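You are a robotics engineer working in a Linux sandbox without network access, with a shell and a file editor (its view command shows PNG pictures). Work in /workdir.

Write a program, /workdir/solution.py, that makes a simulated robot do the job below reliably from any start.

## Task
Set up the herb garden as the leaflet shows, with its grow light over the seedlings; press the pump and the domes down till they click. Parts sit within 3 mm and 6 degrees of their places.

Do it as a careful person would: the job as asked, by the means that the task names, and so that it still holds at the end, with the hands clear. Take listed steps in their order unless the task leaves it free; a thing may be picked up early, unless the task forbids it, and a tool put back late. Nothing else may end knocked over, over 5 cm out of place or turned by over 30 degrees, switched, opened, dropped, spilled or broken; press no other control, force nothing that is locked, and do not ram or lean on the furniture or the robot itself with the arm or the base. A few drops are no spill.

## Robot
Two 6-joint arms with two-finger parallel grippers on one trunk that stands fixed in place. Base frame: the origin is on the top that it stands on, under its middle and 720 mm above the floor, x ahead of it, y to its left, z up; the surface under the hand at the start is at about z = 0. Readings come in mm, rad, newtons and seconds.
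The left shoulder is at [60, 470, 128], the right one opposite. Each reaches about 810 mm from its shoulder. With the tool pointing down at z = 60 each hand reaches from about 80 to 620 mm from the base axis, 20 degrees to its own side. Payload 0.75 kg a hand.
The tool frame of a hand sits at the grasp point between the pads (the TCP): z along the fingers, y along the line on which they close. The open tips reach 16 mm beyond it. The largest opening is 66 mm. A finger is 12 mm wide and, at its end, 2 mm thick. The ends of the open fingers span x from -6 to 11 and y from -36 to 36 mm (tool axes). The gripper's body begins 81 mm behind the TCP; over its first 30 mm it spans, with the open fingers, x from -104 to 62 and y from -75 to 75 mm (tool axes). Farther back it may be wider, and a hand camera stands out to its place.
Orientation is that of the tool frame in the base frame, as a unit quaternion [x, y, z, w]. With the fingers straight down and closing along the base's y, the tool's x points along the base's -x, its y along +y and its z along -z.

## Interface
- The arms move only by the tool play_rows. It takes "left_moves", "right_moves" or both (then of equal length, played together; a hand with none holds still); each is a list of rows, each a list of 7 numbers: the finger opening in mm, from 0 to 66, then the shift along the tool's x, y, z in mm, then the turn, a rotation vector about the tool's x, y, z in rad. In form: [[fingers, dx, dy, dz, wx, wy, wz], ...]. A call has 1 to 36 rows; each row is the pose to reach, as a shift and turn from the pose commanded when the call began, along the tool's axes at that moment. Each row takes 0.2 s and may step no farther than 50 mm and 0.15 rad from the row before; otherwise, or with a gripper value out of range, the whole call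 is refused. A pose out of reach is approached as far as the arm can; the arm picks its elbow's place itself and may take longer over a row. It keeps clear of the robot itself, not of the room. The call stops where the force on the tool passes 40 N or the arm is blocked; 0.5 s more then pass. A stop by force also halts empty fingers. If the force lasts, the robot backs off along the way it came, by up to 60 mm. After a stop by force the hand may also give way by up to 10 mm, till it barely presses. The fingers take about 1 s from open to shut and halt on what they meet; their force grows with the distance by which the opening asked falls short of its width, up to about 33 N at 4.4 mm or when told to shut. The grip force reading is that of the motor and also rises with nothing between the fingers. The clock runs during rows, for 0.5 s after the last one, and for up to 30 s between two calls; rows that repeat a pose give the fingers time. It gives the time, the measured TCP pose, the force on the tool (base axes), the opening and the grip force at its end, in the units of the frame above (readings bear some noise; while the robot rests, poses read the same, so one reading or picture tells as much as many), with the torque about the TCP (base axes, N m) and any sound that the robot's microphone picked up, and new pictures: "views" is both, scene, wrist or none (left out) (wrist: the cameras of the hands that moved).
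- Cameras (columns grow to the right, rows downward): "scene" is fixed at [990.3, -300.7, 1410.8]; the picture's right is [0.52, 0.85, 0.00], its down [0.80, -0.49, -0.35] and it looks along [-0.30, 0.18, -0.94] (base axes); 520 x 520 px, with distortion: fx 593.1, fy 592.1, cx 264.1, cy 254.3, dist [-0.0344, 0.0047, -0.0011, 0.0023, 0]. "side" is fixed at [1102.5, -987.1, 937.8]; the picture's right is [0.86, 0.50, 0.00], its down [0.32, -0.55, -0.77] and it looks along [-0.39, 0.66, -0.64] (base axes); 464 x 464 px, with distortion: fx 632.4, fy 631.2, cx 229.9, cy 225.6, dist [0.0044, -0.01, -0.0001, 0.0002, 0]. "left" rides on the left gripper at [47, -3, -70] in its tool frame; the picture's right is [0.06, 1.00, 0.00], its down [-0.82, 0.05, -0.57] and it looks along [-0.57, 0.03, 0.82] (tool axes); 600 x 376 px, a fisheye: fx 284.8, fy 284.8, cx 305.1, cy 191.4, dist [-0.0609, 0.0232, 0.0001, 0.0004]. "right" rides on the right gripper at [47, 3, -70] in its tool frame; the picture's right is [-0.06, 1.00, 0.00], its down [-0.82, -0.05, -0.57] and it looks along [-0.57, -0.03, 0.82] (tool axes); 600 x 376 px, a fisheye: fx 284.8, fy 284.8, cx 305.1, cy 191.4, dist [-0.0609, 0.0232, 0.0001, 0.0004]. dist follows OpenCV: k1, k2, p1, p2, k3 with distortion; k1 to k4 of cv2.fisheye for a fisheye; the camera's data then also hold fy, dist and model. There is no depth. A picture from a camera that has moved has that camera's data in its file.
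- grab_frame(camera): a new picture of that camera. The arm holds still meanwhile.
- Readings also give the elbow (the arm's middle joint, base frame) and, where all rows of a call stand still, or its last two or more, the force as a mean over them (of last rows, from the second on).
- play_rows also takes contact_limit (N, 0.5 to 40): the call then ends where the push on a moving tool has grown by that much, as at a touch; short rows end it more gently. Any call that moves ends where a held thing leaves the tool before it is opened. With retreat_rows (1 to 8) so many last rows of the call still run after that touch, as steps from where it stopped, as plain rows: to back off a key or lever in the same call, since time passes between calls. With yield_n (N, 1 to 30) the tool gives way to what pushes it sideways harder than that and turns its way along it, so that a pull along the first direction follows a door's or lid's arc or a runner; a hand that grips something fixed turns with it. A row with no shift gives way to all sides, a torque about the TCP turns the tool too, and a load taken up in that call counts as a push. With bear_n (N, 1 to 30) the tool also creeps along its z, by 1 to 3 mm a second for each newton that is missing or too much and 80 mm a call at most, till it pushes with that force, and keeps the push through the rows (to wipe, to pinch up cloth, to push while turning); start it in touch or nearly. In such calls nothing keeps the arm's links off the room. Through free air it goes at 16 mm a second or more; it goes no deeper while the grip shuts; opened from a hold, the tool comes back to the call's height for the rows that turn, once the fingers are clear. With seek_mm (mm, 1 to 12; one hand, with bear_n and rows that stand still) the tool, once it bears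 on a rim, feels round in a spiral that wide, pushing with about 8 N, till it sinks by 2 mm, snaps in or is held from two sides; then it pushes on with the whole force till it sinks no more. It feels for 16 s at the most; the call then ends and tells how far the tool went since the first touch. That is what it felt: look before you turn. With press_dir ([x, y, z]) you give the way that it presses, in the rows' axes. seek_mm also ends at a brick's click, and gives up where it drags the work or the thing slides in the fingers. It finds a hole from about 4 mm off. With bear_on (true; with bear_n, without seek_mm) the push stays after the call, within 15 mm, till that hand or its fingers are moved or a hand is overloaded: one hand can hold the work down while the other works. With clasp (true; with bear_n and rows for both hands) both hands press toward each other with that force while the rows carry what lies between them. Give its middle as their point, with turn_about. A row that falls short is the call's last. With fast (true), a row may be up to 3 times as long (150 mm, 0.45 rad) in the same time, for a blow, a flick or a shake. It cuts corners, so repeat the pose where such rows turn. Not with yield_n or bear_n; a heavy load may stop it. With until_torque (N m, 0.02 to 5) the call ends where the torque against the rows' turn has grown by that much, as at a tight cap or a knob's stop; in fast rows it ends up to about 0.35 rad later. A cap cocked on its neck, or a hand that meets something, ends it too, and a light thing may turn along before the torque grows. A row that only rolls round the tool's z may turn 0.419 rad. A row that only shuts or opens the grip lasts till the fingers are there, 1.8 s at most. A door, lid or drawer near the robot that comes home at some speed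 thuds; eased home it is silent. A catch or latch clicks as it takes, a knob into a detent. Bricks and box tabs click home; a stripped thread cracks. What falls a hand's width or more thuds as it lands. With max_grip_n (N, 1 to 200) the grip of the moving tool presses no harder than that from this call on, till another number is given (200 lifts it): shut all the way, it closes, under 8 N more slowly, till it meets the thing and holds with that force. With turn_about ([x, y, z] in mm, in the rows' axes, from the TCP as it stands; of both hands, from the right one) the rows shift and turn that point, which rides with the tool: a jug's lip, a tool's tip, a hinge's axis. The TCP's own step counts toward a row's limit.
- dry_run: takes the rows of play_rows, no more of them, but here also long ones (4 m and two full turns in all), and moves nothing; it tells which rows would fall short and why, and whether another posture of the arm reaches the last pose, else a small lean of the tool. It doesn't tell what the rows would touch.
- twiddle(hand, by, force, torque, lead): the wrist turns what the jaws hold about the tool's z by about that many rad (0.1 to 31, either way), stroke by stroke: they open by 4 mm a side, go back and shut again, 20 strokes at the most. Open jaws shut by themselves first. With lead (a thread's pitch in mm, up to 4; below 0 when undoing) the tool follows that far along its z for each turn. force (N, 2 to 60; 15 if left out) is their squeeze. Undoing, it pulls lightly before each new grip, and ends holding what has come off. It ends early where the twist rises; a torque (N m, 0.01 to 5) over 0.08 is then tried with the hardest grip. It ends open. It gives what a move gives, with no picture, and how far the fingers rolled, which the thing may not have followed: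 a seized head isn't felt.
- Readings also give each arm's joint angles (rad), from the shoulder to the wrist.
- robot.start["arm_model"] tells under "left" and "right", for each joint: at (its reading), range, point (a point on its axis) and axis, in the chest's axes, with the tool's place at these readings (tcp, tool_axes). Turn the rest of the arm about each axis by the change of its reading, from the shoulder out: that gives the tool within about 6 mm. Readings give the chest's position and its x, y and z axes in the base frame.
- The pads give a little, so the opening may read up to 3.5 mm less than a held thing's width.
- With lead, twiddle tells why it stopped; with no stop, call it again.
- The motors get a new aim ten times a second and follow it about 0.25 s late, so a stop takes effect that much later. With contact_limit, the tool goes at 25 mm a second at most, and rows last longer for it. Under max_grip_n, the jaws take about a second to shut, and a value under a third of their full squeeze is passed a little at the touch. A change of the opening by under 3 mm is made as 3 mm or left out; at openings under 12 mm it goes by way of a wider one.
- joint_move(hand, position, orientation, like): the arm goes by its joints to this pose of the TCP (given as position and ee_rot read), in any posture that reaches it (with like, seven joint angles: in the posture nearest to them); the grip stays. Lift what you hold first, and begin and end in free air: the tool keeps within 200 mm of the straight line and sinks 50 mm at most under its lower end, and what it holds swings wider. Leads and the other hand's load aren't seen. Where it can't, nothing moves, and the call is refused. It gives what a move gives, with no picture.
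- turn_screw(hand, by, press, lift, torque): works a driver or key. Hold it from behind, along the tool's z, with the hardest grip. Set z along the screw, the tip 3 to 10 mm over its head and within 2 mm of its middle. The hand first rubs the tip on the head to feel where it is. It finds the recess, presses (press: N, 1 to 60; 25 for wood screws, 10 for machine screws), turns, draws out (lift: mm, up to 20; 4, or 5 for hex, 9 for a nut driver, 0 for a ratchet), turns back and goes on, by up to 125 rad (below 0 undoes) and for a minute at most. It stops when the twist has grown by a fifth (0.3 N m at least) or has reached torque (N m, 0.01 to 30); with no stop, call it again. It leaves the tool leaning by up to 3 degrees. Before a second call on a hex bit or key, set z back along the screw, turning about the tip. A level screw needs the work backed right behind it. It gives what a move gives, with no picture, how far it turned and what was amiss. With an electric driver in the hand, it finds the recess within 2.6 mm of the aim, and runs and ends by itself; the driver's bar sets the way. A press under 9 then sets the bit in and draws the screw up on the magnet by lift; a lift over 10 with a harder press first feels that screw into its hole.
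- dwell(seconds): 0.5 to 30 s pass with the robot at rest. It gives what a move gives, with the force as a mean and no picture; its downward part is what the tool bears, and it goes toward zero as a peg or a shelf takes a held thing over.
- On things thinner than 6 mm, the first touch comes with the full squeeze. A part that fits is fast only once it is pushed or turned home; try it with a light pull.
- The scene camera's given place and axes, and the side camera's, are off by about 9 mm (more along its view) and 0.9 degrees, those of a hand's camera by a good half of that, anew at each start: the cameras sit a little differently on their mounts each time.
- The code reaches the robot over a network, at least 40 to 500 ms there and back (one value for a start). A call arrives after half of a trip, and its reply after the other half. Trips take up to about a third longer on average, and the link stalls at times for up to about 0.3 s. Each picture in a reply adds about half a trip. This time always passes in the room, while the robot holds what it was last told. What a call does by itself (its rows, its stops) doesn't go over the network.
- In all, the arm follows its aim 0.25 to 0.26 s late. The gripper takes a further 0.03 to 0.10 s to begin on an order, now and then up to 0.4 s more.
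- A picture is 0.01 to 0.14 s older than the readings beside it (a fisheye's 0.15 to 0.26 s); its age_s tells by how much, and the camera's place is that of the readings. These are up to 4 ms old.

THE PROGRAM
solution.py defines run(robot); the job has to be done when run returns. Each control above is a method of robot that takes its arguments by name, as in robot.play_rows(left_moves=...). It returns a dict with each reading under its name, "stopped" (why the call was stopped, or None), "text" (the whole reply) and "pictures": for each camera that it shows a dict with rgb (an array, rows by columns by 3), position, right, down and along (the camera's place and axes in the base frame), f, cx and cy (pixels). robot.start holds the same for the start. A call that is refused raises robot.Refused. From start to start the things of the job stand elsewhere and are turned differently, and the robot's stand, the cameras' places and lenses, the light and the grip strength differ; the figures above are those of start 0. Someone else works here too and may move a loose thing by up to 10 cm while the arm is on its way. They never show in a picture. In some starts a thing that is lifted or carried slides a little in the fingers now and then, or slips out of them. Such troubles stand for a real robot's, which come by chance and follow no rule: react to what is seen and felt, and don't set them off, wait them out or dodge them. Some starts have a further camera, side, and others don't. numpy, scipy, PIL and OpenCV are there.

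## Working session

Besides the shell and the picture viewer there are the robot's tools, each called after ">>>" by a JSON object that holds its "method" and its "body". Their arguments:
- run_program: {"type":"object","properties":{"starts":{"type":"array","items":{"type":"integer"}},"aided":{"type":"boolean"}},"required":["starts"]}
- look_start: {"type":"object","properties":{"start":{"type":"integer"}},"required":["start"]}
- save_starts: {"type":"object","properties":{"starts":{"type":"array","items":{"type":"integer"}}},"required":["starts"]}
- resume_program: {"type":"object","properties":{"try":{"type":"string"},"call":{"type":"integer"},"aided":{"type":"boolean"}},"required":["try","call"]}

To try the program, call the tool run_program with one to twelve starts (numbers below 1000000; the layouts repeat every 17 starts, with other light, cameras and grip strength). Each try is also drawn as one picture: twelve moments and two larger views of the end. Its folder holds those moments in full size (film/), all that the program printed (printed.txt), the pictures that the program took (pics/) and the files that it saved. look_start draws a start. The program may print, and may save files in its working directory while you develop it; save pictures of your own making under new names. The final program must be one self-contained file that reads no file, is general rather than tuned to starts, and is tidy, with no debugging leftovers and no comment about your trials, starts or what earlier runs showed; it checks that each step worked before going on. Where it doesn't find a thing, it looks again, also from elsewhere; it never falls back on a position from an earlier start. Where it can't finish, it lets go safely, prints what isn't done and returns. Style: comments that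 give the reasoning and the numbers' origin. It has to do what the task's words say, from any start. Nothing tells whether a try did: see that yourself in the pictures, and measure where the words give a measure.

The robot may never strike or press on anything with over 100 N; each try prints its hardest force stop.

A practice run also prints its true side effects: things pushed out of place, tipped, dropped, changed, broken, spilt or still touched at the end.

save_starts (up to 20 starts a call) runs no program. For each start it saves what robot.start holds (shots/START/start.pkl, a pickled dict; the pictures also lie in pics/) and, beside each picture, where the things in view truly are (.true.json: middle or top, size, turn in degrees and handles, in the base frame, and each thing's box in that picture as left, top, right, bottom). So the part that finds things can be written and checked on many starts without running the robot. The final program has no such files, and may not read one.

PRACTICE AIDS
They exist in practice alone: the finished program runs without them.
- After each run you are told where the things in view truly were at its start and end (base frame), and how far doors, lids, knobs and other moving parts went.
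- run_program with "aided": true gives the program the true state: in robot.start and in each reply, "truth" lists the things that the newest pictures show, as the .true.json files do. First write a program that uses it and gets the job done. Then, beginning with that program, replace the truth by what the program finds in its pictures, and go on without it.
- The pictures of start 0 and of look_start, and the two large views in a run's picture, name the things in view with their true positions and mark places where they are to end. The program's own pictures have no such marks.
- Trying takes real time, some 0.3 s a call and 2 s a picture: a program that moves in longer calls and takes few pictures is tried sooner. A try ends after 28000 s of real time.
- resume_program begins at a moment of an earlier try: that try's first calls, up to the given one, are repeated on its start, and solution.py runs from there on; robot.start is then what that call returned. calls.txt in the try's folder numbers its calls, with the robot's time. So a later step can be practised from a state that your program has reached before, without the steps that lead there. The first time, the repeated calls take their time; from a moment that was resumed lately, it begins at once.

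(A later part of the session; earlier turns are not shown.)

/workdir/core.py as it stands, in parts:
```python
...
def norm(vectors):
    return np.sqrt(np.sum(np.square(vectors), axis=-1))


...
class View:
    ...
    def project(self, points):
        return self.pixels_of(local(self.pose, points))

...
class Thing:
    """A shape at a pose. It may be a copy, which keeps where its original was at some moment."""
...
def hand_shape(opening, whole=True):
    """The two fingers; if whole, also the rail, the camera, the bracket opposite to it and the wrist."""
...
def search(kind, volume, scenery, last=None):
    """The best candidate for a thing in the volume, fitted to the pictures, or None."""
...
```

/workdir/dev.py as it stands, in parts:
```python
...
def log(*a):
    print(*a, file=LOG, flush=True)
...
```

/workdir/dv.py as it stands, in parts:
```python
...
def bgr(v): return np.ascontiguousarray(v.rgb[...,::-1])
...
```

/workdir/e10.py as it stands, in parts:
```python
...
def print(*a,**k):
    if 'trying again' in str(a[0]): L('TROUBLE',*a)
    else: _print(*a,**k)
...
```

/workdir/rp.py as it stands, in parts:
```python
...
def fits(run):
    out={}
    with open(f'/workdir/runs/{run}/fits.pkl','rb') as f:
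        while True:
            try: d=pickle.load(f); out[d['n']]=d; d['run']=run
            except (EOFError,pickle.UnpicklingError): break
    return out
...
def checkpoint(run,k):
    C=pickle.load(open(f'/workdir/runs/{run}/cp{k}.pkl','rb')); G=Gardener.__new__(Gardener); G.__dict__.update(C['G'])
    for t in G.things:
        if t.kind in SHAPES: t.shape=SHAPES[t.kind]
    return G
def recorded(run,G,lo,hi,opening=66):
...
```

```bash
cd /workdir && cat > /tmp/dl.py <<'EOF'
import re,sys,numpy as np
for s in sys.argv[1:]:
    print('==',s); on=False; last=None
    for l in open(f'/workdir/runs/031_start{s}/log.txt'):
        if 'FORCED' in l: on=True; print(l.rstrip()[:100]); last=None
        elif '#####' in l: on=False
        elif on and 'TRUE [' in l and 'sits' not in l:
            d=[(np.array(list(map(int,a.split()))),int(t)) for a,t in re.findall(r'\[([-\d ]+)\] t(\d+)',l)]
            d=[(p,t) for p,t in d if t>10 and p[2]<60]
            k=' '.join('%s t%d'%x for x in d)
            if k and k!=last: print('    ',l[:10],k)
            if k: last=k
        elif on and re.search('search dome|TROUBLE|nudge dome|=grip',l) and 'dev drop' not in l: print(l.rstrip()[:110])
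EOF
python3 /tmp/dl.py 3000 3001 3002
```

```text
== 3000
 634 1264  FORCED DROP at [407. 202. 195.] tank frame [ 99.  55. 193.] near +
      639 1269  [332 223  24] t119
 646 1285   search dome None
 646 1285   search dome None
 654 1304   search dome None
 654 1304   search dome None
 718 1459   search dome [333. 222.  26.] 0.69 up -0.49
 729 1484  =grip opening 12.4 lean 46 camup -0.7 at [-3.  0. 58.]
      731 1486  [334 224  52] t119
 801 1594  FORCED DROP at [354. 247. 196.] tank frame [147. 104. 194.] near +
      806 1600  [298 242  24] t119
 813 1622   search dome [302. 244.  29.] 0.60 up -0.41
 829 1653  =grip opening 47.7 lean 23 camup -0.4 at [ 0.  0. 22.]
      831 1655  [297 245  51] t118
      833 1659  [333 166  54] t89
      844 1673  [338 176  24] t119
 855 1696 TROUBLE the fingers missed the dome; trying again
      858 1701  [340 170  24] t119
 860 1705 TROUBLE the dome lies otherwise than it seemed; trying again
 872 1728  =grip opening 12.4 lean 45 camup 0.7 at [-1.  0. 57.]
      874 1730  [339 167  50] t119
 925 1817  FORCED DROP at [343. 279. 193.] tank frame [180. 113. 190.] near +
 936 1837   search dome [375. 300.  49.] 0.46 up 0.99
 947 1857  =grip opening 12.4 lean 1 camup -0.0 at [ 0.  0. 58.]
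== 3001
 543 1218  FORCED DROP at [434. -84. 166.] tank frame [-72.  22. 165.] near +
      548 1227  [287 -52  29] t150
 563 1270   search dome None
 563 1270   search dome None
 571 1295   search dome None
 571 1295   search dome None
 640 1481   search dome None
 640 1481   search dome None
 659 1534  FORCED DROP at [411. -18. 167.] tank frame [ -7.  49. 167.] near +
      664 1541  [349 -35  24] t119 [ 356 -163   24] t119
 681 1597   search dome [345. -37.  25.] 0.72 up -0.46
 681 1597 TROUBLE the dome doesn't sit in its place; trying again
 699 1653  =grip opening 48.6 lean 45 camup -0.7 at [ 0.  0. 22.]
      701 1655  [349 -36  47] t119 [ 356 -163   24] t119
      705 1670  [ 356 -163   24] t119
 757 1789  FORCED DROP at [378.  52. 194.] tank frame [ 62.  86. 194.] near +
      762 1797  [ 356 -163   24] t119 [293 -13  24] t122
 777 1838   search dome None
 777 1838   search dome None
 785 1860   search dome None
 785 1860   search dome None
 852 2050   search dome [ 351. -165.   27.] 0.69 up -0.48
 852 2050 TROUBLE the dome doesn't sit in its place; trying again
 871 2099 TROUBLE the fingers missed the dome; trying again
 884 2131  =grip opening 47.6 lean 39 camup -0.6 at [ 0.  0. 22.]
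      886 2133  [ 357 -163   51] t119 [293 -13  24] t122
      888 2139  [331 -71  55] t90 [293 -13  24] t122
      899 2158  [338 -80  24] t119 [293 -13  24] t122
 917 2212    search dome [334. -82.  24.] 0.71 up -0.47
 917 2212 TROUBLE the dome was not where it had been; trying again
 929 2238  =grip opening 12.2 lean 52 camup -0.8 at [-3.  1. 58.]
      931 2239  [338 -79  47] t119 [293 -13  24] t122
      936 2255  [293 -13  24] t122
== 3002
 621 1270  FORCED DROP at [394. 256. 158.] tank frame [181. 103. 159.] near +
      626 1276  [418  60  24] t119 [634 452  35] t12
 632 1288   search dome [474. 191.  29.] 0.48 up 0.18
 632 1288 nudge dome[474.4 191.2  29.3]
 648 1340 TROUBLE no way to take a dome; trying again
 648 1340 nudge dome[480.5 196.6  26.5]
      666 1396  [419 119  24] t121 [634 452  35] t12
 670 1403 TROUBLE the dome can't be seen well; trying again
 670 1403 nudge dome[484.1 197.   26.9]
 690 1459   search dome [422. 122.  24.] 0.75 up -0.53
 690 1459 TROUBLE the dome was not where it had been; trying again
 702 1484  =grip opening 12.2 lean 37 camup 0.6 at [ 2.  0. 60.]
 764 1594  FORCED DROP at [397. 182. 196.] tank frame [108. 104. 198.] near +
      769 1601  [388  94  24] t119 [321 360  27] t90
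 775 1614   search dome [391.  96.  23.] 0.79 up -0.45
 775 1614 nudge dome[391.   96.   23.1]
      791 1656  [358  89  26] t90 [321 360  27] t90
 797 1669   search dome [361.  90.  25.] 0.74 up -0.02
 797 1669 TROUBLE no way to take a dome; trying again
 812 1710   search dome None
 812 1710   search dome None
 822 1746   search dome None
 822 1746   search dome None
 887 1902   search dome [320. 365.  27.] 0.53 up -0.50
 899 1930  =grip opening 12.5 lean 44 camup -0.2 at [-1. -1. 57.]
      901 1932  [358  89  49] t91 [321 360  27] t90
      905 1943  [321 360  27] t90
 967 2067  FORCED DROP at [389. 143. 188.] tank frame [ 69. 117. 190.] near +
      972 2074  [360 231  24] t119
 978 2088   search dome [364. 237.  29.] 0.47 up -0.14
 983 2101 TROUBLE no free way for the left arm; trying again
 988 2110 TROUBLE no free way for the left arm; trying again
1002 2140  =grip opening 49.8 lean 22 camup -0.4 at [ 0.  0. 22.]
     1004 2142  [359 232  50] t119
     1006 2147  [375 138  55] t92
     1018 2163  [375 137  26] t90
1028 2186  =grip opening 12.2 lean 15 camup -0.3 at [-1.  0. 57.]
     1030 2187  [375 135  52] t90
```

```bash
cd /workdir && sed -n 1,96p src/65_search*; cat sv.py | head -50
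```

```text
# ------------------------------------------------------------------ search
# A point inside a thing shows the thing's colour in every picture, while other points do so only
# in some. So the mean likeness over all pictures fills a volume in which the shapes can be sought.

VOXEL = np.array([5.0, 5.0, 7.0])


@functools.cache
def template(kind, rest):
    """Points in and round a resting thing, with the colour to test and the weight of each."""
    shape, frame = SHAPES[kind], resting(kind, RESTS[kind][rest], np.zeros(3))
    corners = apply(frame, shape.corners)
    low, high = corners.min(0) - [16, 16, -1.5], np.minimum(corners.max(0) + [16, 16, 0], [999, 999, 95])
    points = np.random.default_rng(0).uniform(low, high, (30000, 3))
    own = local(frame, points)
    depths = np.maximum.reduceat(own @ shape.planes[:, :3].T + shape.planes[:, 3], shape.starts, axis=1)
    colours = np.array(shape.colours)[depths.argmin(1)]
    colours[colours == COLOURS.index("metal")] = COLOURS.index("white")      # from above it mirrors the ceiling
    hull = ConvexHull(shape.corners).equations
    inside = depths.min(1) < 0
    outside = (depths.min(1) > 5) & (depths.min(1) < 16) & (((own @ hull[:, :3].T + hull[:, 3]).max(1) > 5) | (kind == "light"))
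    if kind == "leaflet":       # only the sheet counts, and its ends tell as much as its long foot
        before = own @ unit([1, 0, LEAFLET_LEAN])
        inside &= before > -10
        outside &= (before > -10) & ((np.abs(own[:, 1]) > 213) | (np.arange(len(own)) % 16 == 0))
    chosen, weights = [], []
    for colour in np.unique(colours[inside]):
        # A small piece of a rare colour tells more than its size would have it.
        piece = np.flatnonzero(inside & (colours == colour))
        chosen += list(piece[:100])
        weights += [len(piece) ** 0.3 / len(piece[:100])] * len(piece[:100])
    rim = np.flatnonzero(outside)[:130]
    return (points[np.r_[chosen, rim]], colours[np.r_[chosen, rim]],
            np.r_[np.array(weights) / np.sum(weights), np.full(len(rim), -0.8 / len(rim))])


class Volume:
    """How much each colour fills the space over a part of the table."""

    def __init__(self, views, low, high, base):
        self.views, self.base = views, base
        self.low = np.r_[low, base + VOXEL[2] / 2]
        size = np.r_[np.ceil((np.array(high) - low) / VOXEL[:2]), 14].astype(int)
        self.points = (self.low + np.indices(size).reshape(3, -1).T * VOXEL).astype(np.float32)
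        filled = np.zeros((len(COLOURS), len(self.points)), np.float32)
        count = np.full(len(self.points), 0.3, np.float32)
        for view in views:
            seen = local(view.pose, self.points)
            index = np.flatnonzero(seen[:, 2] > 0.57 * norm(seen))
            column, row = np.round(view.pixels_of(seen[index])).astype(int).T
            inside = np.flatnonzero((column >= 0) & (row >= 0) & (column < view.rgb.shape[1]) & (row < view.rgb.shape[0]))
            inside = inside[free_pixels(view)[row[inside], column[inside]] > 0]
            index, tint = index[inside], tints(view)[row[inside], column[inside]]
            weight = np.minimum(300 / norm(seen[index]), 1.3) ** 2
            count[index] += weight
            for k, colour in enumerate(COLOURS[:-1]):
                filled[k, index] += weight * likeness(colour, tint)
        for shoulder in SHOULDER.values():      # the arms' dark feet are no parts
            filled[:, norm(self.points[:, :2] - shoulder[:2]) < 150] = 0
        self.filled = (filled / count).reshape(-1, *size)
        self.filled[COLOURS.index("paper")] **= 4       # so vague a colour counts only where all pictures agree

    def take_out(self, thing):
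        """What a known thing explains can't be another."""
        own = local(thing.pose, self.points)
        filled = self.filled.reshape(len(COLOURS), -1)
        taken = np.flatnonzero(((own > thing.low - 5) & (own < thing.high + 5)).all(1))
        if thing.kind == "tank":        # the space between its walls looks white from all sides
            filled[np.ix_([COLOURS.index("white"), COLOURS.index("paper")], taken)] = 0
        colours = np.arange(len(COLOURS)) if thing.kind == "leaflet" else np.r_[thing.shape.colours, COLOURS.index("paper")]
        filled[np.ix_(np.unique(colours), taken[thing.shape.distance(own[taken]) < 5])] = 0

    def guesses(self, kind, last):
        """Poses in which the shape fits best, with their scores, best first. If the thing's last pose is given, places
        more than 110 mm from it count for less, and a tank is taken to be turned much the same way."""
        margin = int(Thing(kind, np.eye(4)).radius / VOXEL[0]) + 6
        length, width, height = self.filled.shape[1:]
        padded = {colour: np.pad(self.filled[colour].transpose(2, 0, 1), ((0, 0), (margin,) * 2, (margin,) * 2))
                  for colour in np.unique(template(kind, 0)[1])}
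        found, prior = [], np.zeros((length, width), np.float32)
        if last is not None:
            centre = apply(last, Thing(kind, last).middle)
            prior -= 0.002 * np.maximum(norm(self.points[::height, :2] - centre[:2]) - 110, 0).reshape(length, width)
        if kind == "leaflet":       # it stands behind the work, and would else be taken for the tank
            prior -= 0.002 * np.maximum(self.points[::height, 0] - 250, 0).reshape(length, width)
        for rest, axes in enumerate(RESTS[kind]):
            points, colours, weights = template(kind, rest)
            turns = 1 if kind in ROUND and abs(axes[2, 2]) > 0.99 else 72 if margin > 20 else 18
            yaws = np.arange(turns) * 2 * np.pi / turns
            if kind == "leaflet":       # it stands with its back to the trunk
                yaws = np.arange(-25, 26, 5) * DEG
            elif "tank" in kind and last is not None:
                yaws = np.arctan2(last[1, 0], last[0, 0]) + np.arange(-15, 16, 5) * DEG
            for yaw in yaws:
"""replay of a run's survey from its recorded pictures"""
from rp import *
import types
def survey_views(run,count=34):
    st=pickle.load(open('/workdir/shots/1007/start.pkl','rb'))
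    G=Gardener(types.SimpleNamespace(start=st))
    fs=[f for f in sorted(glob.glob(f'/workdir/runs/{run}/pics/*.json'),key=lambda f:int(os.path.basename(f).split('_')[0])) if '/000_' not in f][:count]
    V=[]
    for f in fs:
        side=os.path.basename(f)[:-5].split('_')[1]
        p=json.load(open(f)); p['rgb']=cv2.imread(f[:-4]+'png')[...,::-1].copy(); v=View(side,p); A=G.arms[side]; v.n=len(V)
        v.q=joints_for(side,v.pose@inverse(A.mount)); v.cover=[Thing('fingers',np.eye(4),hand_shape(66,False))]; A.locate(v); V.append(v)
    c=f'/workdir/runs/{run}/cal.pkl'
    if os.path.exists(c):
        for s,(e,cast) in pickle.load(open(c,'rb')).items(): G.arms[s].errors,G.arms[s].cast=e,cast
        for v in V: G.arms[v.name].locate(v); v.cache.clear()
    else:
        G.calibrate(V); pickle.dump({s:(a.errors,a.cast) for s,a in G.arms.items()},open(c,'wb'))
    return G,V
```

```bash
cd /workdir && cat src/60_vision*; cat rp.py
```

```text
# ------------------------------------------------------------------ vision

def ramp(value, zero, one):
    return np.clip((value - zero) / (one - zero), 0, 1)


def likeness(colour, tint):
    """How much (0 to 1) tints look like a colour. A tint is log(red / green), log(blue / green) and
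    the brightness over that of the table, whose wood reads about (0.25, -0.31, 1)."""
    red, blue, bright = tint[..., 0], tint[..., 1], tint[..., 2]
    warm = red - blue
    grey = ramp(warm, 0.26, 0.1) * ramp(red, -0.26, -0.16) * ramp(blue, 0.35, 0.2)
    if colour == "dark":
        return grey * ramp(bright, 1.15, 0.85)
    if colour == "white":
        return grey * ramp(bright, 0.7, 1.1)
    if colour == "glass":
        return ramp(warm, 0.42, 0.22) * ramp(red, -0.26, -0.16) * ramp(bright, 0.7, 1.1)
    if colour == "peat":
        return ramp(warm, 0.08, 0.2) * ramp(warm, 0.6, 0.42) * ramp(bright, 0.9, 0.62)
    if colour == "mint":
        return ramp(red, -0.12, -0.26) * ramp(blue, -0.46, -0.34) * ramp(blue, 0.02, -0.07)
    if colour == "leaf":
        return ramp(red, -0.12, -0.3) * ramp(blue, -0.32, -0.48)
    if colour == "red":
        return ramp(red, 0.42, 0.7)
    if colour == "blue":
        return ramp(blue, 0.18, 0.36) * ramp(red, -0.1, -0.25)
    if colour == "paper":               # with all its print, it is anything but wood
        return ramp(warm, 0.4, 0.25)
    return np.full(red.shape, 0.5)      # bare metal mirrors whatever is near


def tints(view):
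    """The picture's tints, less the camera's colour cast; the wood in view sets the exposure."""
    if "tints" not in view.cache:
        logs = np.log(cv2.GaussianBlur(view.rgb.astype(np.float32), (0, 0), 0.7) + 6)
        tint = np.stack([logs[..., 0] - logs[..., 1], logs[..., 2] - logs[..., 1], np.exp(logs[..., 1])], -1)
        some = tint[::6, ::6].reshape(-1, 3)
        wood = some[(some[:, 0] > 0.1) & (some[:, 0] < 0.45) & (some[:, 1] < -0.15)]
        tint[..., :2] -= view.cast
        tint[..., 2] /= np.clip(np.median(wood[:, 2]), 80, 150) if len(wood) > 100 else 115
        view.cache["tints"] = tint
    return view.cache["tints"]


def colour_cast(views):
    """The tint of the white things on the table: the tank, the leaflet and the light."""
    white = []
    for view in views:
        pixels = np.mgrid[4:view.rgb.shape[1]:4, 4:view.rgb.shape[0]:4].reshape(2, -1).T
        on_table = (view.rays(pixels)[:, 2] < -0.5) & (view.at_height(pixels, 0)[:, 0] < 680)
        colours = view.rgb[pixels[on_table, 1], pixels[on_table, 0]] + 6.0
        colours = colours[(colours[:, 1] > 140) & (colours.max(1) < 255)]
        white.append(np.log(colours[:, [0, 2]] / colours[:, 1:2]))
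    white, cast = np.vstack(white), np.zeros(2)
    for within in (0.2, 0.15, 0.1, 0.07):
        near = norm(white - cast) < within
        cast = np.median(white[near], 0) if near.sum() > 50 else cast
    return cast


def free_pixels(view):
    """Where the picture shows neither a hand nor the black beyond the fisheye's circle."""
    if "free" not in view.cache:
        pixels = np.mgrid[2:view.rgb.shape[0]:4, 2:view.rgb.shape[1]:4][::-1].transpose(1, 2, 0)
        rays = view.rays(pixels.reshape(-1, 2))
        free = (rays @ view.pose[:3, 2] > 0.57) & ~hidden(view.place, view.place + 600 * rays, view.cover)
        free = cv2.erode(free.reshape(pixels.shape[:2]).astype(np.uint8), np.ones((5, 5), np.uint8))
        view.cache["free"] = cv2.resize(free, view.rgb.shape[1::-1], interpolation=cv2.INTER_NEAREST)
    return view.cache["free"]


def sample(image, pixels):
    flat = pixels.reshape(-1, pixels.shape[-2], 2).astype(np.float32)
    values = cv2.remap(image, flat, None, cv2.INTER_LINEAR, borderMode=cv2.BORDER_REPLICATE)
    return values.reshape(pixels.shape[:-1] + image.shape[2:])


def in_picture(view, points, border=4):
    seen = local(view.pose, points)
    pixels = view.pixels_of(seen)
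    inside = ((pixels > border) & (pixels < np.array(view.rgb.shape[1::-1]) - border - 1)).all(-1)
    return inside & (seen[..., 2] > 0.57 * norm(seen))      # the fisheye's circle ends at about 58 degrees


def hidden(eye, points, things):
    """Which points the things hide from the eye."""
    result = np.zeros(len(points), bool)
    for thing in things:
        near = thing.in_sight_lines(eye, points) & ~result
        if near.any():
            entry = thing.shape.crossings(local(thing.pose, eye), local(thing.pose, points[near])).min(1)
            result[near] = (1 - entry) * norm(points[near] - eye) > 2
    return result


def contour(shape, frame, view, others):
    """The visible points of a shape's edges: their places, the directions across them (outward),
    their colours, and whether the same colour lies beyond."""
    eye = local(frame, view.place)
    edges = shape.edges
    sight = unit(eye - edges[:, :3])
    facing_a, facing_b = np.sum(edges[:, 6:9] * sight, 1), np.sum(edges[:, 9:12] * sight, 1)
    crease = (np.minimum(facing_a, facing_b) > 0.15) & (edges[:, 15] == 0) & (edges[:, 12] < 1)
    chosen = np.flatnonzero(((facing_a > 0) != (facing_b > 0)) | crease)
    edges, sight, crease = edges[chosen], sight[chosen], crease[chosen]
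    out = np.cross(edges[:, 3:6], sight)
    usable = norm(out) > 0.3
    out = unit(out) * np.sign(np.sum(out * (edges[:, 6:9] + edges[:, 9:12]), 1))[:, None]
    points = edges[:, :3] + out * edges[:, 12:13]
    entry = shape.crossings(eye, points + out * np.where(crease, 0, 1.0)[:, None])
    entry[edges[:, 14:15] == np.arange(entry.shape[1])] = np.inf
    usable &= (entry.min(1) - 1) * norm(points - eye) > np.where(crease, -1.5, 0.5)
    alike = crease | (np.isfinite(entry.min(1)) & (np.array(shape.colours)[entry.argmin(1)] == edges[:, 13]))
    points, out = apply(frame, points), out @ frame[:3, :3].T
    usable &= in_picture(view, points)
    margin = out * (3 * norm(points - view.place) / view.focal[0])[:, None]
    for probe in (points + margin, points - margin):
        usable[usable] = ~hidden(view.place, probe[usable], others)
    return points[usable], out[usable], edges[usable, 13].astype(int), alike[usable]


def edge_offsets(view, points, out, colours, alike, reach):
    """How far outward (mm) of each contour point the picture's edge lies, the size of a pixel there,
    and how clear (0 to 1) the edge is. The search goes so many mm either way."""
    pixel = norm(points - view.place) / view.focal[0]
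    span = max(2.5, reach / np.median(pixel))
    step = max(0.5, span / 16)
    offsets = np.arange(-round((span + 2) / step), round((span + 2) / step) + 1) * step
    tint = sample(tints(view), view.project(points[:, None] + out[:, None] * (pixel[:, None] * offsets)[..., None]))
    like = np.zeros(tint.shape[:2])
    for colour in set(colours):
        like[colours == colour] = likeness(COLOURS[colour], tint[colours == colour])
    root = np.sqrt(tint[..., 2:]) * np.exp(0.5 * np.concatenate([tint[..., :2], 0 * tint[..., :1]], -1))
    gap = max(1, round(1.75 / step))
    slope = norm(np.gradient(root, axis=1))[:, gap:-gap] / step
    inside, outside = like[:, :-2 * gap], like[:, 2 * gap:]
    fitting = np.where(alike[:, None], 0.4 * np.maximum(inside, outside), inside * (1 - 0.7 * outside))
    clear = slope / (slope + 0.04) * fitting
    peak = (slope[:, 1:-1] >= slope[:, :-2]) & (slope[:, 1:-1] > slope[:, 2:])
    offsets = offsets[gap:-gap]
    score = clear[:, 1:-1] * peak * np.exp(-0.5 * (offsets[1:-1] / span) ** 2)
    rows, best = np.arange(len(points)), score.argmax(1) + 1
    before, at, after = slope[rows, best - 1], slope[rows, best], slope[rows, best + 1]
    fine = np.clip(0.5 * (before - after) / np.minimum(before - 2 * at + after, -1e-9), -0.5, 0.5)
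    return (offsets[best] + fine * step) * pixel, pixel, clear[rows, best] * (score.max(1) > 0)


class Freedom:
    """How far things may move together in a fit: turns about the pivot's axes (degrees), then shifts along them.
    With an anchor, that counts from this pose of the first thing, so that fit after fit can't drift off."""

    def __init__(self, things, pivot, spread, anchor=None):
        self.things, self.pivot = list(things), pivot
        self.spread = np.array(spread) * ([DEG] * 3 + [1] * 3)
        back = np.eye(4) if anchor is None else inverse(pivot) @ anchor @ inverse(things[0].pose) @ pivot
        self.home = twist_to(np.eye(4), back)


def screens(thing, view, scenery):
    return [other for other in scenery + view.cover if other.original is not thing]


def fit(freedoms, views, scenery, reaches, slack=0.7):
    """Move things until their edges lie on those in the pictures, seeking so far (mm) in each round.
    Each camera may give way by its slack (mm), so that what one picture shows keeps its relative place.
    Leaves each thing's support, and gives the poses to which the cameras gave way."""
    things = {thing: thing.pose for freedom in freedoms for thing in freedom.things}
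    pivots = [freedom.pivot for freedom in freedoms] + [view.pose for view in views]
    # The last unknowns are how much fatter each thing looks in each picture: blur moves outlines by a third of a pixel.
    spread = np.concatenate([freedom.spread for freedom in freedoms]
                            + [give * np.array([0.003] * 3 + [1] * 3) for give in np.broadcast_to(slack, len(views))]
                            + [np.full(len(things) * len(views), 0.3)])
    state, home = np.zeros((2, len(spread)))
    home[:6 * len(freedoms)] = np.ravel([freedom.home for freedom in freedoms])
    columns = {thing: [k for k, freedom in enumerate(freedoms) if thing in freedom.things] for thing in things}
    for reach in reaches:
        slopes, found = [np.zeros((0, len(state)))], [np.zeros((0, 6))]
        for (k, thing), (i, view) in itertools.product(enumerate(things), enumerate(views)):
            points, out, colours, alike = contour(thing.shape, thing.pose, view, screens(thing, view, scenery))
            if len(points) < 3:
                continue
            slope = np.zeros((len(points), len(state)))
            for column in columns[thing] + [len(freedoms) + i]:
                across = out @ pivots[column][:3, :3] * (1 if column < len(freedoms) else -1)
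                slope[:, 6 * column:6 * column + 6] = np.c_[np.cross(local(pivots[column], points), across), across]
            offset, pixel, clear = edge_offsets(view, points, out, colours, alike, reach)
            fat = 6 * len(pivots) + k * len(views) + i
            slope[:, fat] = pixel * ~alike
            slopes.append(slope)
            found.append(np.c_[offset - slope[:, fat] * state[fat], pixel, clear, alike, np.tile([k, i], (len(points), 1))])
        slopes, (offset, pixel, clear, alike, thing_of, view_of) = np.vstack(slopes), np.vstack(found).T
        change = np.zeros(len(state))
        for width in (0.8, 0.5, 0.35):
            # Neighbouring edge points share their errors, so each counts as a third.
            weight = clear / 3 / (pixel ** 2 + 0.1) / (1 + ((offset - slopes @ change) / np.maximum(width * reach, 0.6 * pixel)) ** 2)
            change = np.linalg.solve(slopes.T @ (slopes * weight[:, None]) + np.diag(spread ** -2.0),
                                     slopes.T @ (weight * offset) + (home - state) / spread ** 2)
        state += change
        moved = [pivot @ twisted(np.eye(4), twist) for pivot, twist in zip(pivots, state[:6 * len(pivots)].reshape(-1, 6))]
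        for thing, start in things.items():
            thing.pose = start
            for column in columns[thing][::-1]:
                thing.pose = moved[column] @ inverse(pivots[column]) @ thing.pose
        for view, camera in zip(views, moved[len(freedoms):]):
            view.pose = camera
    for view, camera in zip(views, pivots[len(freedoms):]):
        view.pose = camera
    good = np.minimum(clear / 0.25, 1) * np.exp(-0.5 * ((offset - slopes @ change) / np.hypot(0.8, pixel)) ** 2)
    for k, thing in enumerate(things):
        outline = (thing_of == k) & (alike == 0)
        thing.shown, thing.support = outline.sum(), good[outline].sum() / (outline.sum() + 5)
        thing.supports = [(good[outline & (view_of == i)].sum() + 5) / ((outline & (view_of == i)).sum() + 5) for i in range(len(views))]
    return moved[len(freedoms):]
"""replay helpers for fits.pkl"""
from dv import *
def fits(run):
    out={}
    with open(f'/workdir/runs/{run}/fits.pkl','rb') as f:
        while True:
            try: d=pickle.load(f); out[d['n']]=d; d['run']=run
            except (EOFError,pickle.UnpicklingError): break
    return out
def scene(d,after=True):
    TH={i:Thing(k,b if after else a) for i,(k,a,b) in d['things'].items()}
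    V=[]
    for vd in d['views']:
        v=View.__new__(View); v.__dict__.update({k:x for k,x in vd.items() if k!='cover'}); v.cache={}
        v.rgb=cv2.imread(f"/workdir/runs/{d['run']}/v/{v.n}.png")[...,::-1].copy()
        v.cover=[Thing(k,p,hand_shape(*key) if key else LINK if k=='link' else None,TH.get(i)) for k,p,key,i in vd['cover']]
        V.append(v)
    S=[TH[i] for i in d['scenery']]
    FR=[]
    for ids,piv,sp in d['freedoms']:
        f=Freedom([TH[i] for i in ids],piv,[1]*6); f.spread=sp; FR.append(f)
    return V,S,FR
def show(d,after=True,scale=1.5,cams=True,box=None):
    V,S,FR=scene(d,after); ims=[]
    for v,c in zip(V,d['cams']):
        if after and cams: v.pose=c
        im=cv2.resize(bgr(v),None,fx=scale,fy=scale,interpolation=cv2.INTER_CUBIC)
        for t in {t for f in FR for t in f.things}:
            p,_,_,al=contour(t.shape,t.pose,v,screens(t,v,S))
            for u,a in zip((v.project(p)+.5)*scale-.5,al): cv2.circle(im,tuple(np.round(u*16).astype(int)),14,(255,0,255) if a else (0,0,255),-1,cv2.LINE_AA,4)
        if box: im=im[int(box[1]*scale):int(box[3]*scale),int(box[0]*scale):int(box[2]*scale)].copy()
        cv2.putText(im,'#%d v%d'%(d['n'],v.n),(4,16),0,.5,(0,255,255)); ims.append(im)
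    return ims
import json,glob
def checkpoint(run,k):
    C=pickle.load(open(f'/workdir/runs/{run}/cp{k}.pkl','rb')); G=Gardener.__new__(Gardener); G.__dict__.update(C['G'])
    for t in G.things:
        if t.kind in SHAPES: t.shape=SHAPES[t.kind]
    return G
def recorded(run,G,lo,hi,opening=66):
    V=[]
    ns=sorted(int(f[:-4]) for f in os.listdir(f'/workdir/runs/{run}/v')); fs=[f for f in sorted(glob.glob(f'/workdir/runs/{run}/pics/*.json'),key=lambda f:int(os.path.basename(f).split('_')[0])) if '/000_' not in f]
    for n,f in zip(ns,fs):
        side=os.path.basename(f)[:-5].split('_')[1]
        if lo<=int(n)<=hi:
            assert np.abs(cv2.imread(f[:-4]+'png').astype(int)-cv2.imread(f'/workdir/runs/{run}/v/{n}.png')).mean()<3
            p=json.load(open(f)); p['rgb']=cv2.imread(f[:-4]+'png')[...,::-1].copy(); v=View(side,p); A=G.arms[side]; v.n=int(n)
            v.q=joints_for(side,v.pose@inverse(A.mount)); v.cover=[Thing('fingers',np.eye(4),hand_shape(opening,False))]; A.locate(v); V.append(v)
    return V
```

```bash
cd /workdir && cat > ds.py <<'EOF'
"""dataset of find_again passes for domes"""
from rp import *
import re
def passes(run):
    F=fits(run); out=[]; cur=None; true=[]; step=0
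    for l in open(f'/workdir/runs/{run}/log.txt'):
        m=re.match(r' *(\d+) +\d+ +(.*)',l)
        if not m: continue
        c,t=int(m[1]),m[2]
        if t.startswith('######## step'): step=int(t.split()[2])
        if t.startswith('find_again dome'):
            cur=dict(run=run,c0=c,place=np.array(list(map(float,re.search(r'\[(.*)\]',t)[1].split()))),step=step,k=0,true={})
        elif t.startswith('TRUE [') and cur:
            for a,tl in re.findall(r'\[([-\d ]+)\] t(\d+)',t):
                p=np.array(list(map(int,a.split()))); key=next((k for k in cur['true'] if norm(p-k)<8),tuple(p)); cur['true'][key]=int(tl)
        elif t.startswith('search dome') and cur:
            if out and out[-1]['c1']==c: out[-1]['res']=t[12:]; continue
            n=max(n for n,d in F.items() if d['calls']<=cur['c0'])
            out.append(dict(cur,c1=c,res=t[12:],fit=n,true=dict(cur['true']))); cur['k']+=1
        elif cur and t.startswith(('=plan','TROUBLE','lift')): cur=None
    return out,F
def load(P,F):
    G=checkpoint(P['run'],P['step']); V=recorded(P['run'],G,P['c0']+1,P['c1'])
    for v in V:
        if v.name=='left': v.cover[0]=Thing('fingers',v.cover[0].pose,hand_shape(14,False))
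    d=F[P['fit']]; TH={i:Thing(k,b) for i,(k,a,b) in d['things'].items()}
    S=[TH[i] for i in d['scenery'] if not(TH[i].kind=='dome' and norm(TH[i].centre-P['place'])<3)]
    return G,V,S
EOF
cat > /tmp/t1.py <<'EOF'
from ds import *
ims=[]
for run,sel in (('031_start3000',0),('031_start3001',4),('031_start3003',3),('031_start3005',3)):
    PS,F=passes(run)
    for i,P in enumerate(PS): print(run,i,P['c0'],P['c1'],P['k'],P['place'].round(),P['res'],{tuple(map(int,k)):t for k,t in P['true'].items() if t>10})
    P=PS[sel]; G,V,S=load(P,F); row=[]
    for v in V[:4]:
        im=bgr(v).copy()
        for k,t in P['true'].items():
            if t>10: cv2.circle(im,tuple(v.project(np.array([k],float))[0].astype(int)),50,(0,0,255),1)
        row.append(cv2.resize(im,None,fx=.8,fy=.8))
    ims.append(np.hstack(row+[row[0]*0]*(4-len(row))))
cv2.imwrite('/tmp/a.png',np.vstack(ims))
EOF
./py /tmp/t1.py
```

```text
031_start3000 0 637 646 0 [455. 114. 194.] None {(332, 223, 24): 119}
031_start3000 1 637 654 1 [455. 114. 194.] None {(332, 223, 24): 119}
031_start3000 2 637 718 2 [455. 114. 194.] [333. 222.  26.] 0.69 up -0.49 {(332, 223, 24): 119}
031_start3000 3 804 813 0 [371. 145. 192.] [302. 244.  29.] 0.60 up -0.41 {(298, 242, 24): 119}
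031_start3000 4 928 936 0 [348. 204. 192.] [375. 300.  49.] 0.46 up 0.99 {}
031_start3001 0 554 563 0 [457. -82. 114.] None {}
031_start3001 1 554 571 1 [457. -82. 114.] None {}
031_start3001 2 554 640 2 [457. -82. 114.] None {}
031_start3001 3 672 681 0 [459. -14. 114.] [345. -37.  25.] 0.72 up -0.46 {}
031_start3001 4 769 777 0 [470.  54. 116.] None {}
031_start3001 5 769 785 1 [470.  54. 116.] None {}
031_start3001 6 769 852 2 [470.  54. 116.] [ 351. -165.   27.] 0.69 up -0.48 {}
031_start3001 7 909 917 0 [328. -69.  27.] [334. -82.  24.] 0.71 up -0.47 {}
031_start3003 0 522 530 0 [382. 228. 144.] None {(623, 374, 36): 13, (290, 150, 24): 121}
031_start3003 1 522 539 1 [382. 228. 144.] [287. 152.  28.] 0.56 up -0.59 {(623, 374, 36): 13, (290, 150, 24): 121}
031_start3003 2 667 676 0 [493.  37. 120.] [349.   8.  23.] 0.73 up -0.48 {}
031_start3003 3 756 764 0 [403.  86. 197.] None {(329, -145, 24): 119}
031_start3003 4 756 775 1 [403.  86. 197.] None {(329, -145, 24): 119}
031_start3003 5 756 840 2 [403.  86. 197.] [ 330. -142.   28.] 0.65 up -0.46 {(329, -145, 24): 119}
031_start3005 0 579 587 0 [382. 224. 161.] None {(212, 462, 24): 119}
031_start3005 1 579 597 1 [382. 224. 161.] None {(212, 462, 24): 119}
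031_start3005 2 579 668 2 [382. 224. 161.] [222. 461.  24.] 0.63 up -0.47 {(212, 462, 24): 119}
031_start3005 3 789 797 0 [501.  49. 114.] None {}
031_start3005 4 789 806 1 [501.  49. 114.] None {}
031_start3005 5 789 877 2 [501.  49. 114.] [ 450. -106.   29.] 0.58 up -0.25 {}
031_start3005 6 977 985 0 [389. 149. 190.] None {(485, 326, 32): 119}
031_start3005 7 977 995 1 [389. 149. 190.] [493. 323.  31.] 0.66 up -0.48 {(485, 326, 32): 119}
```

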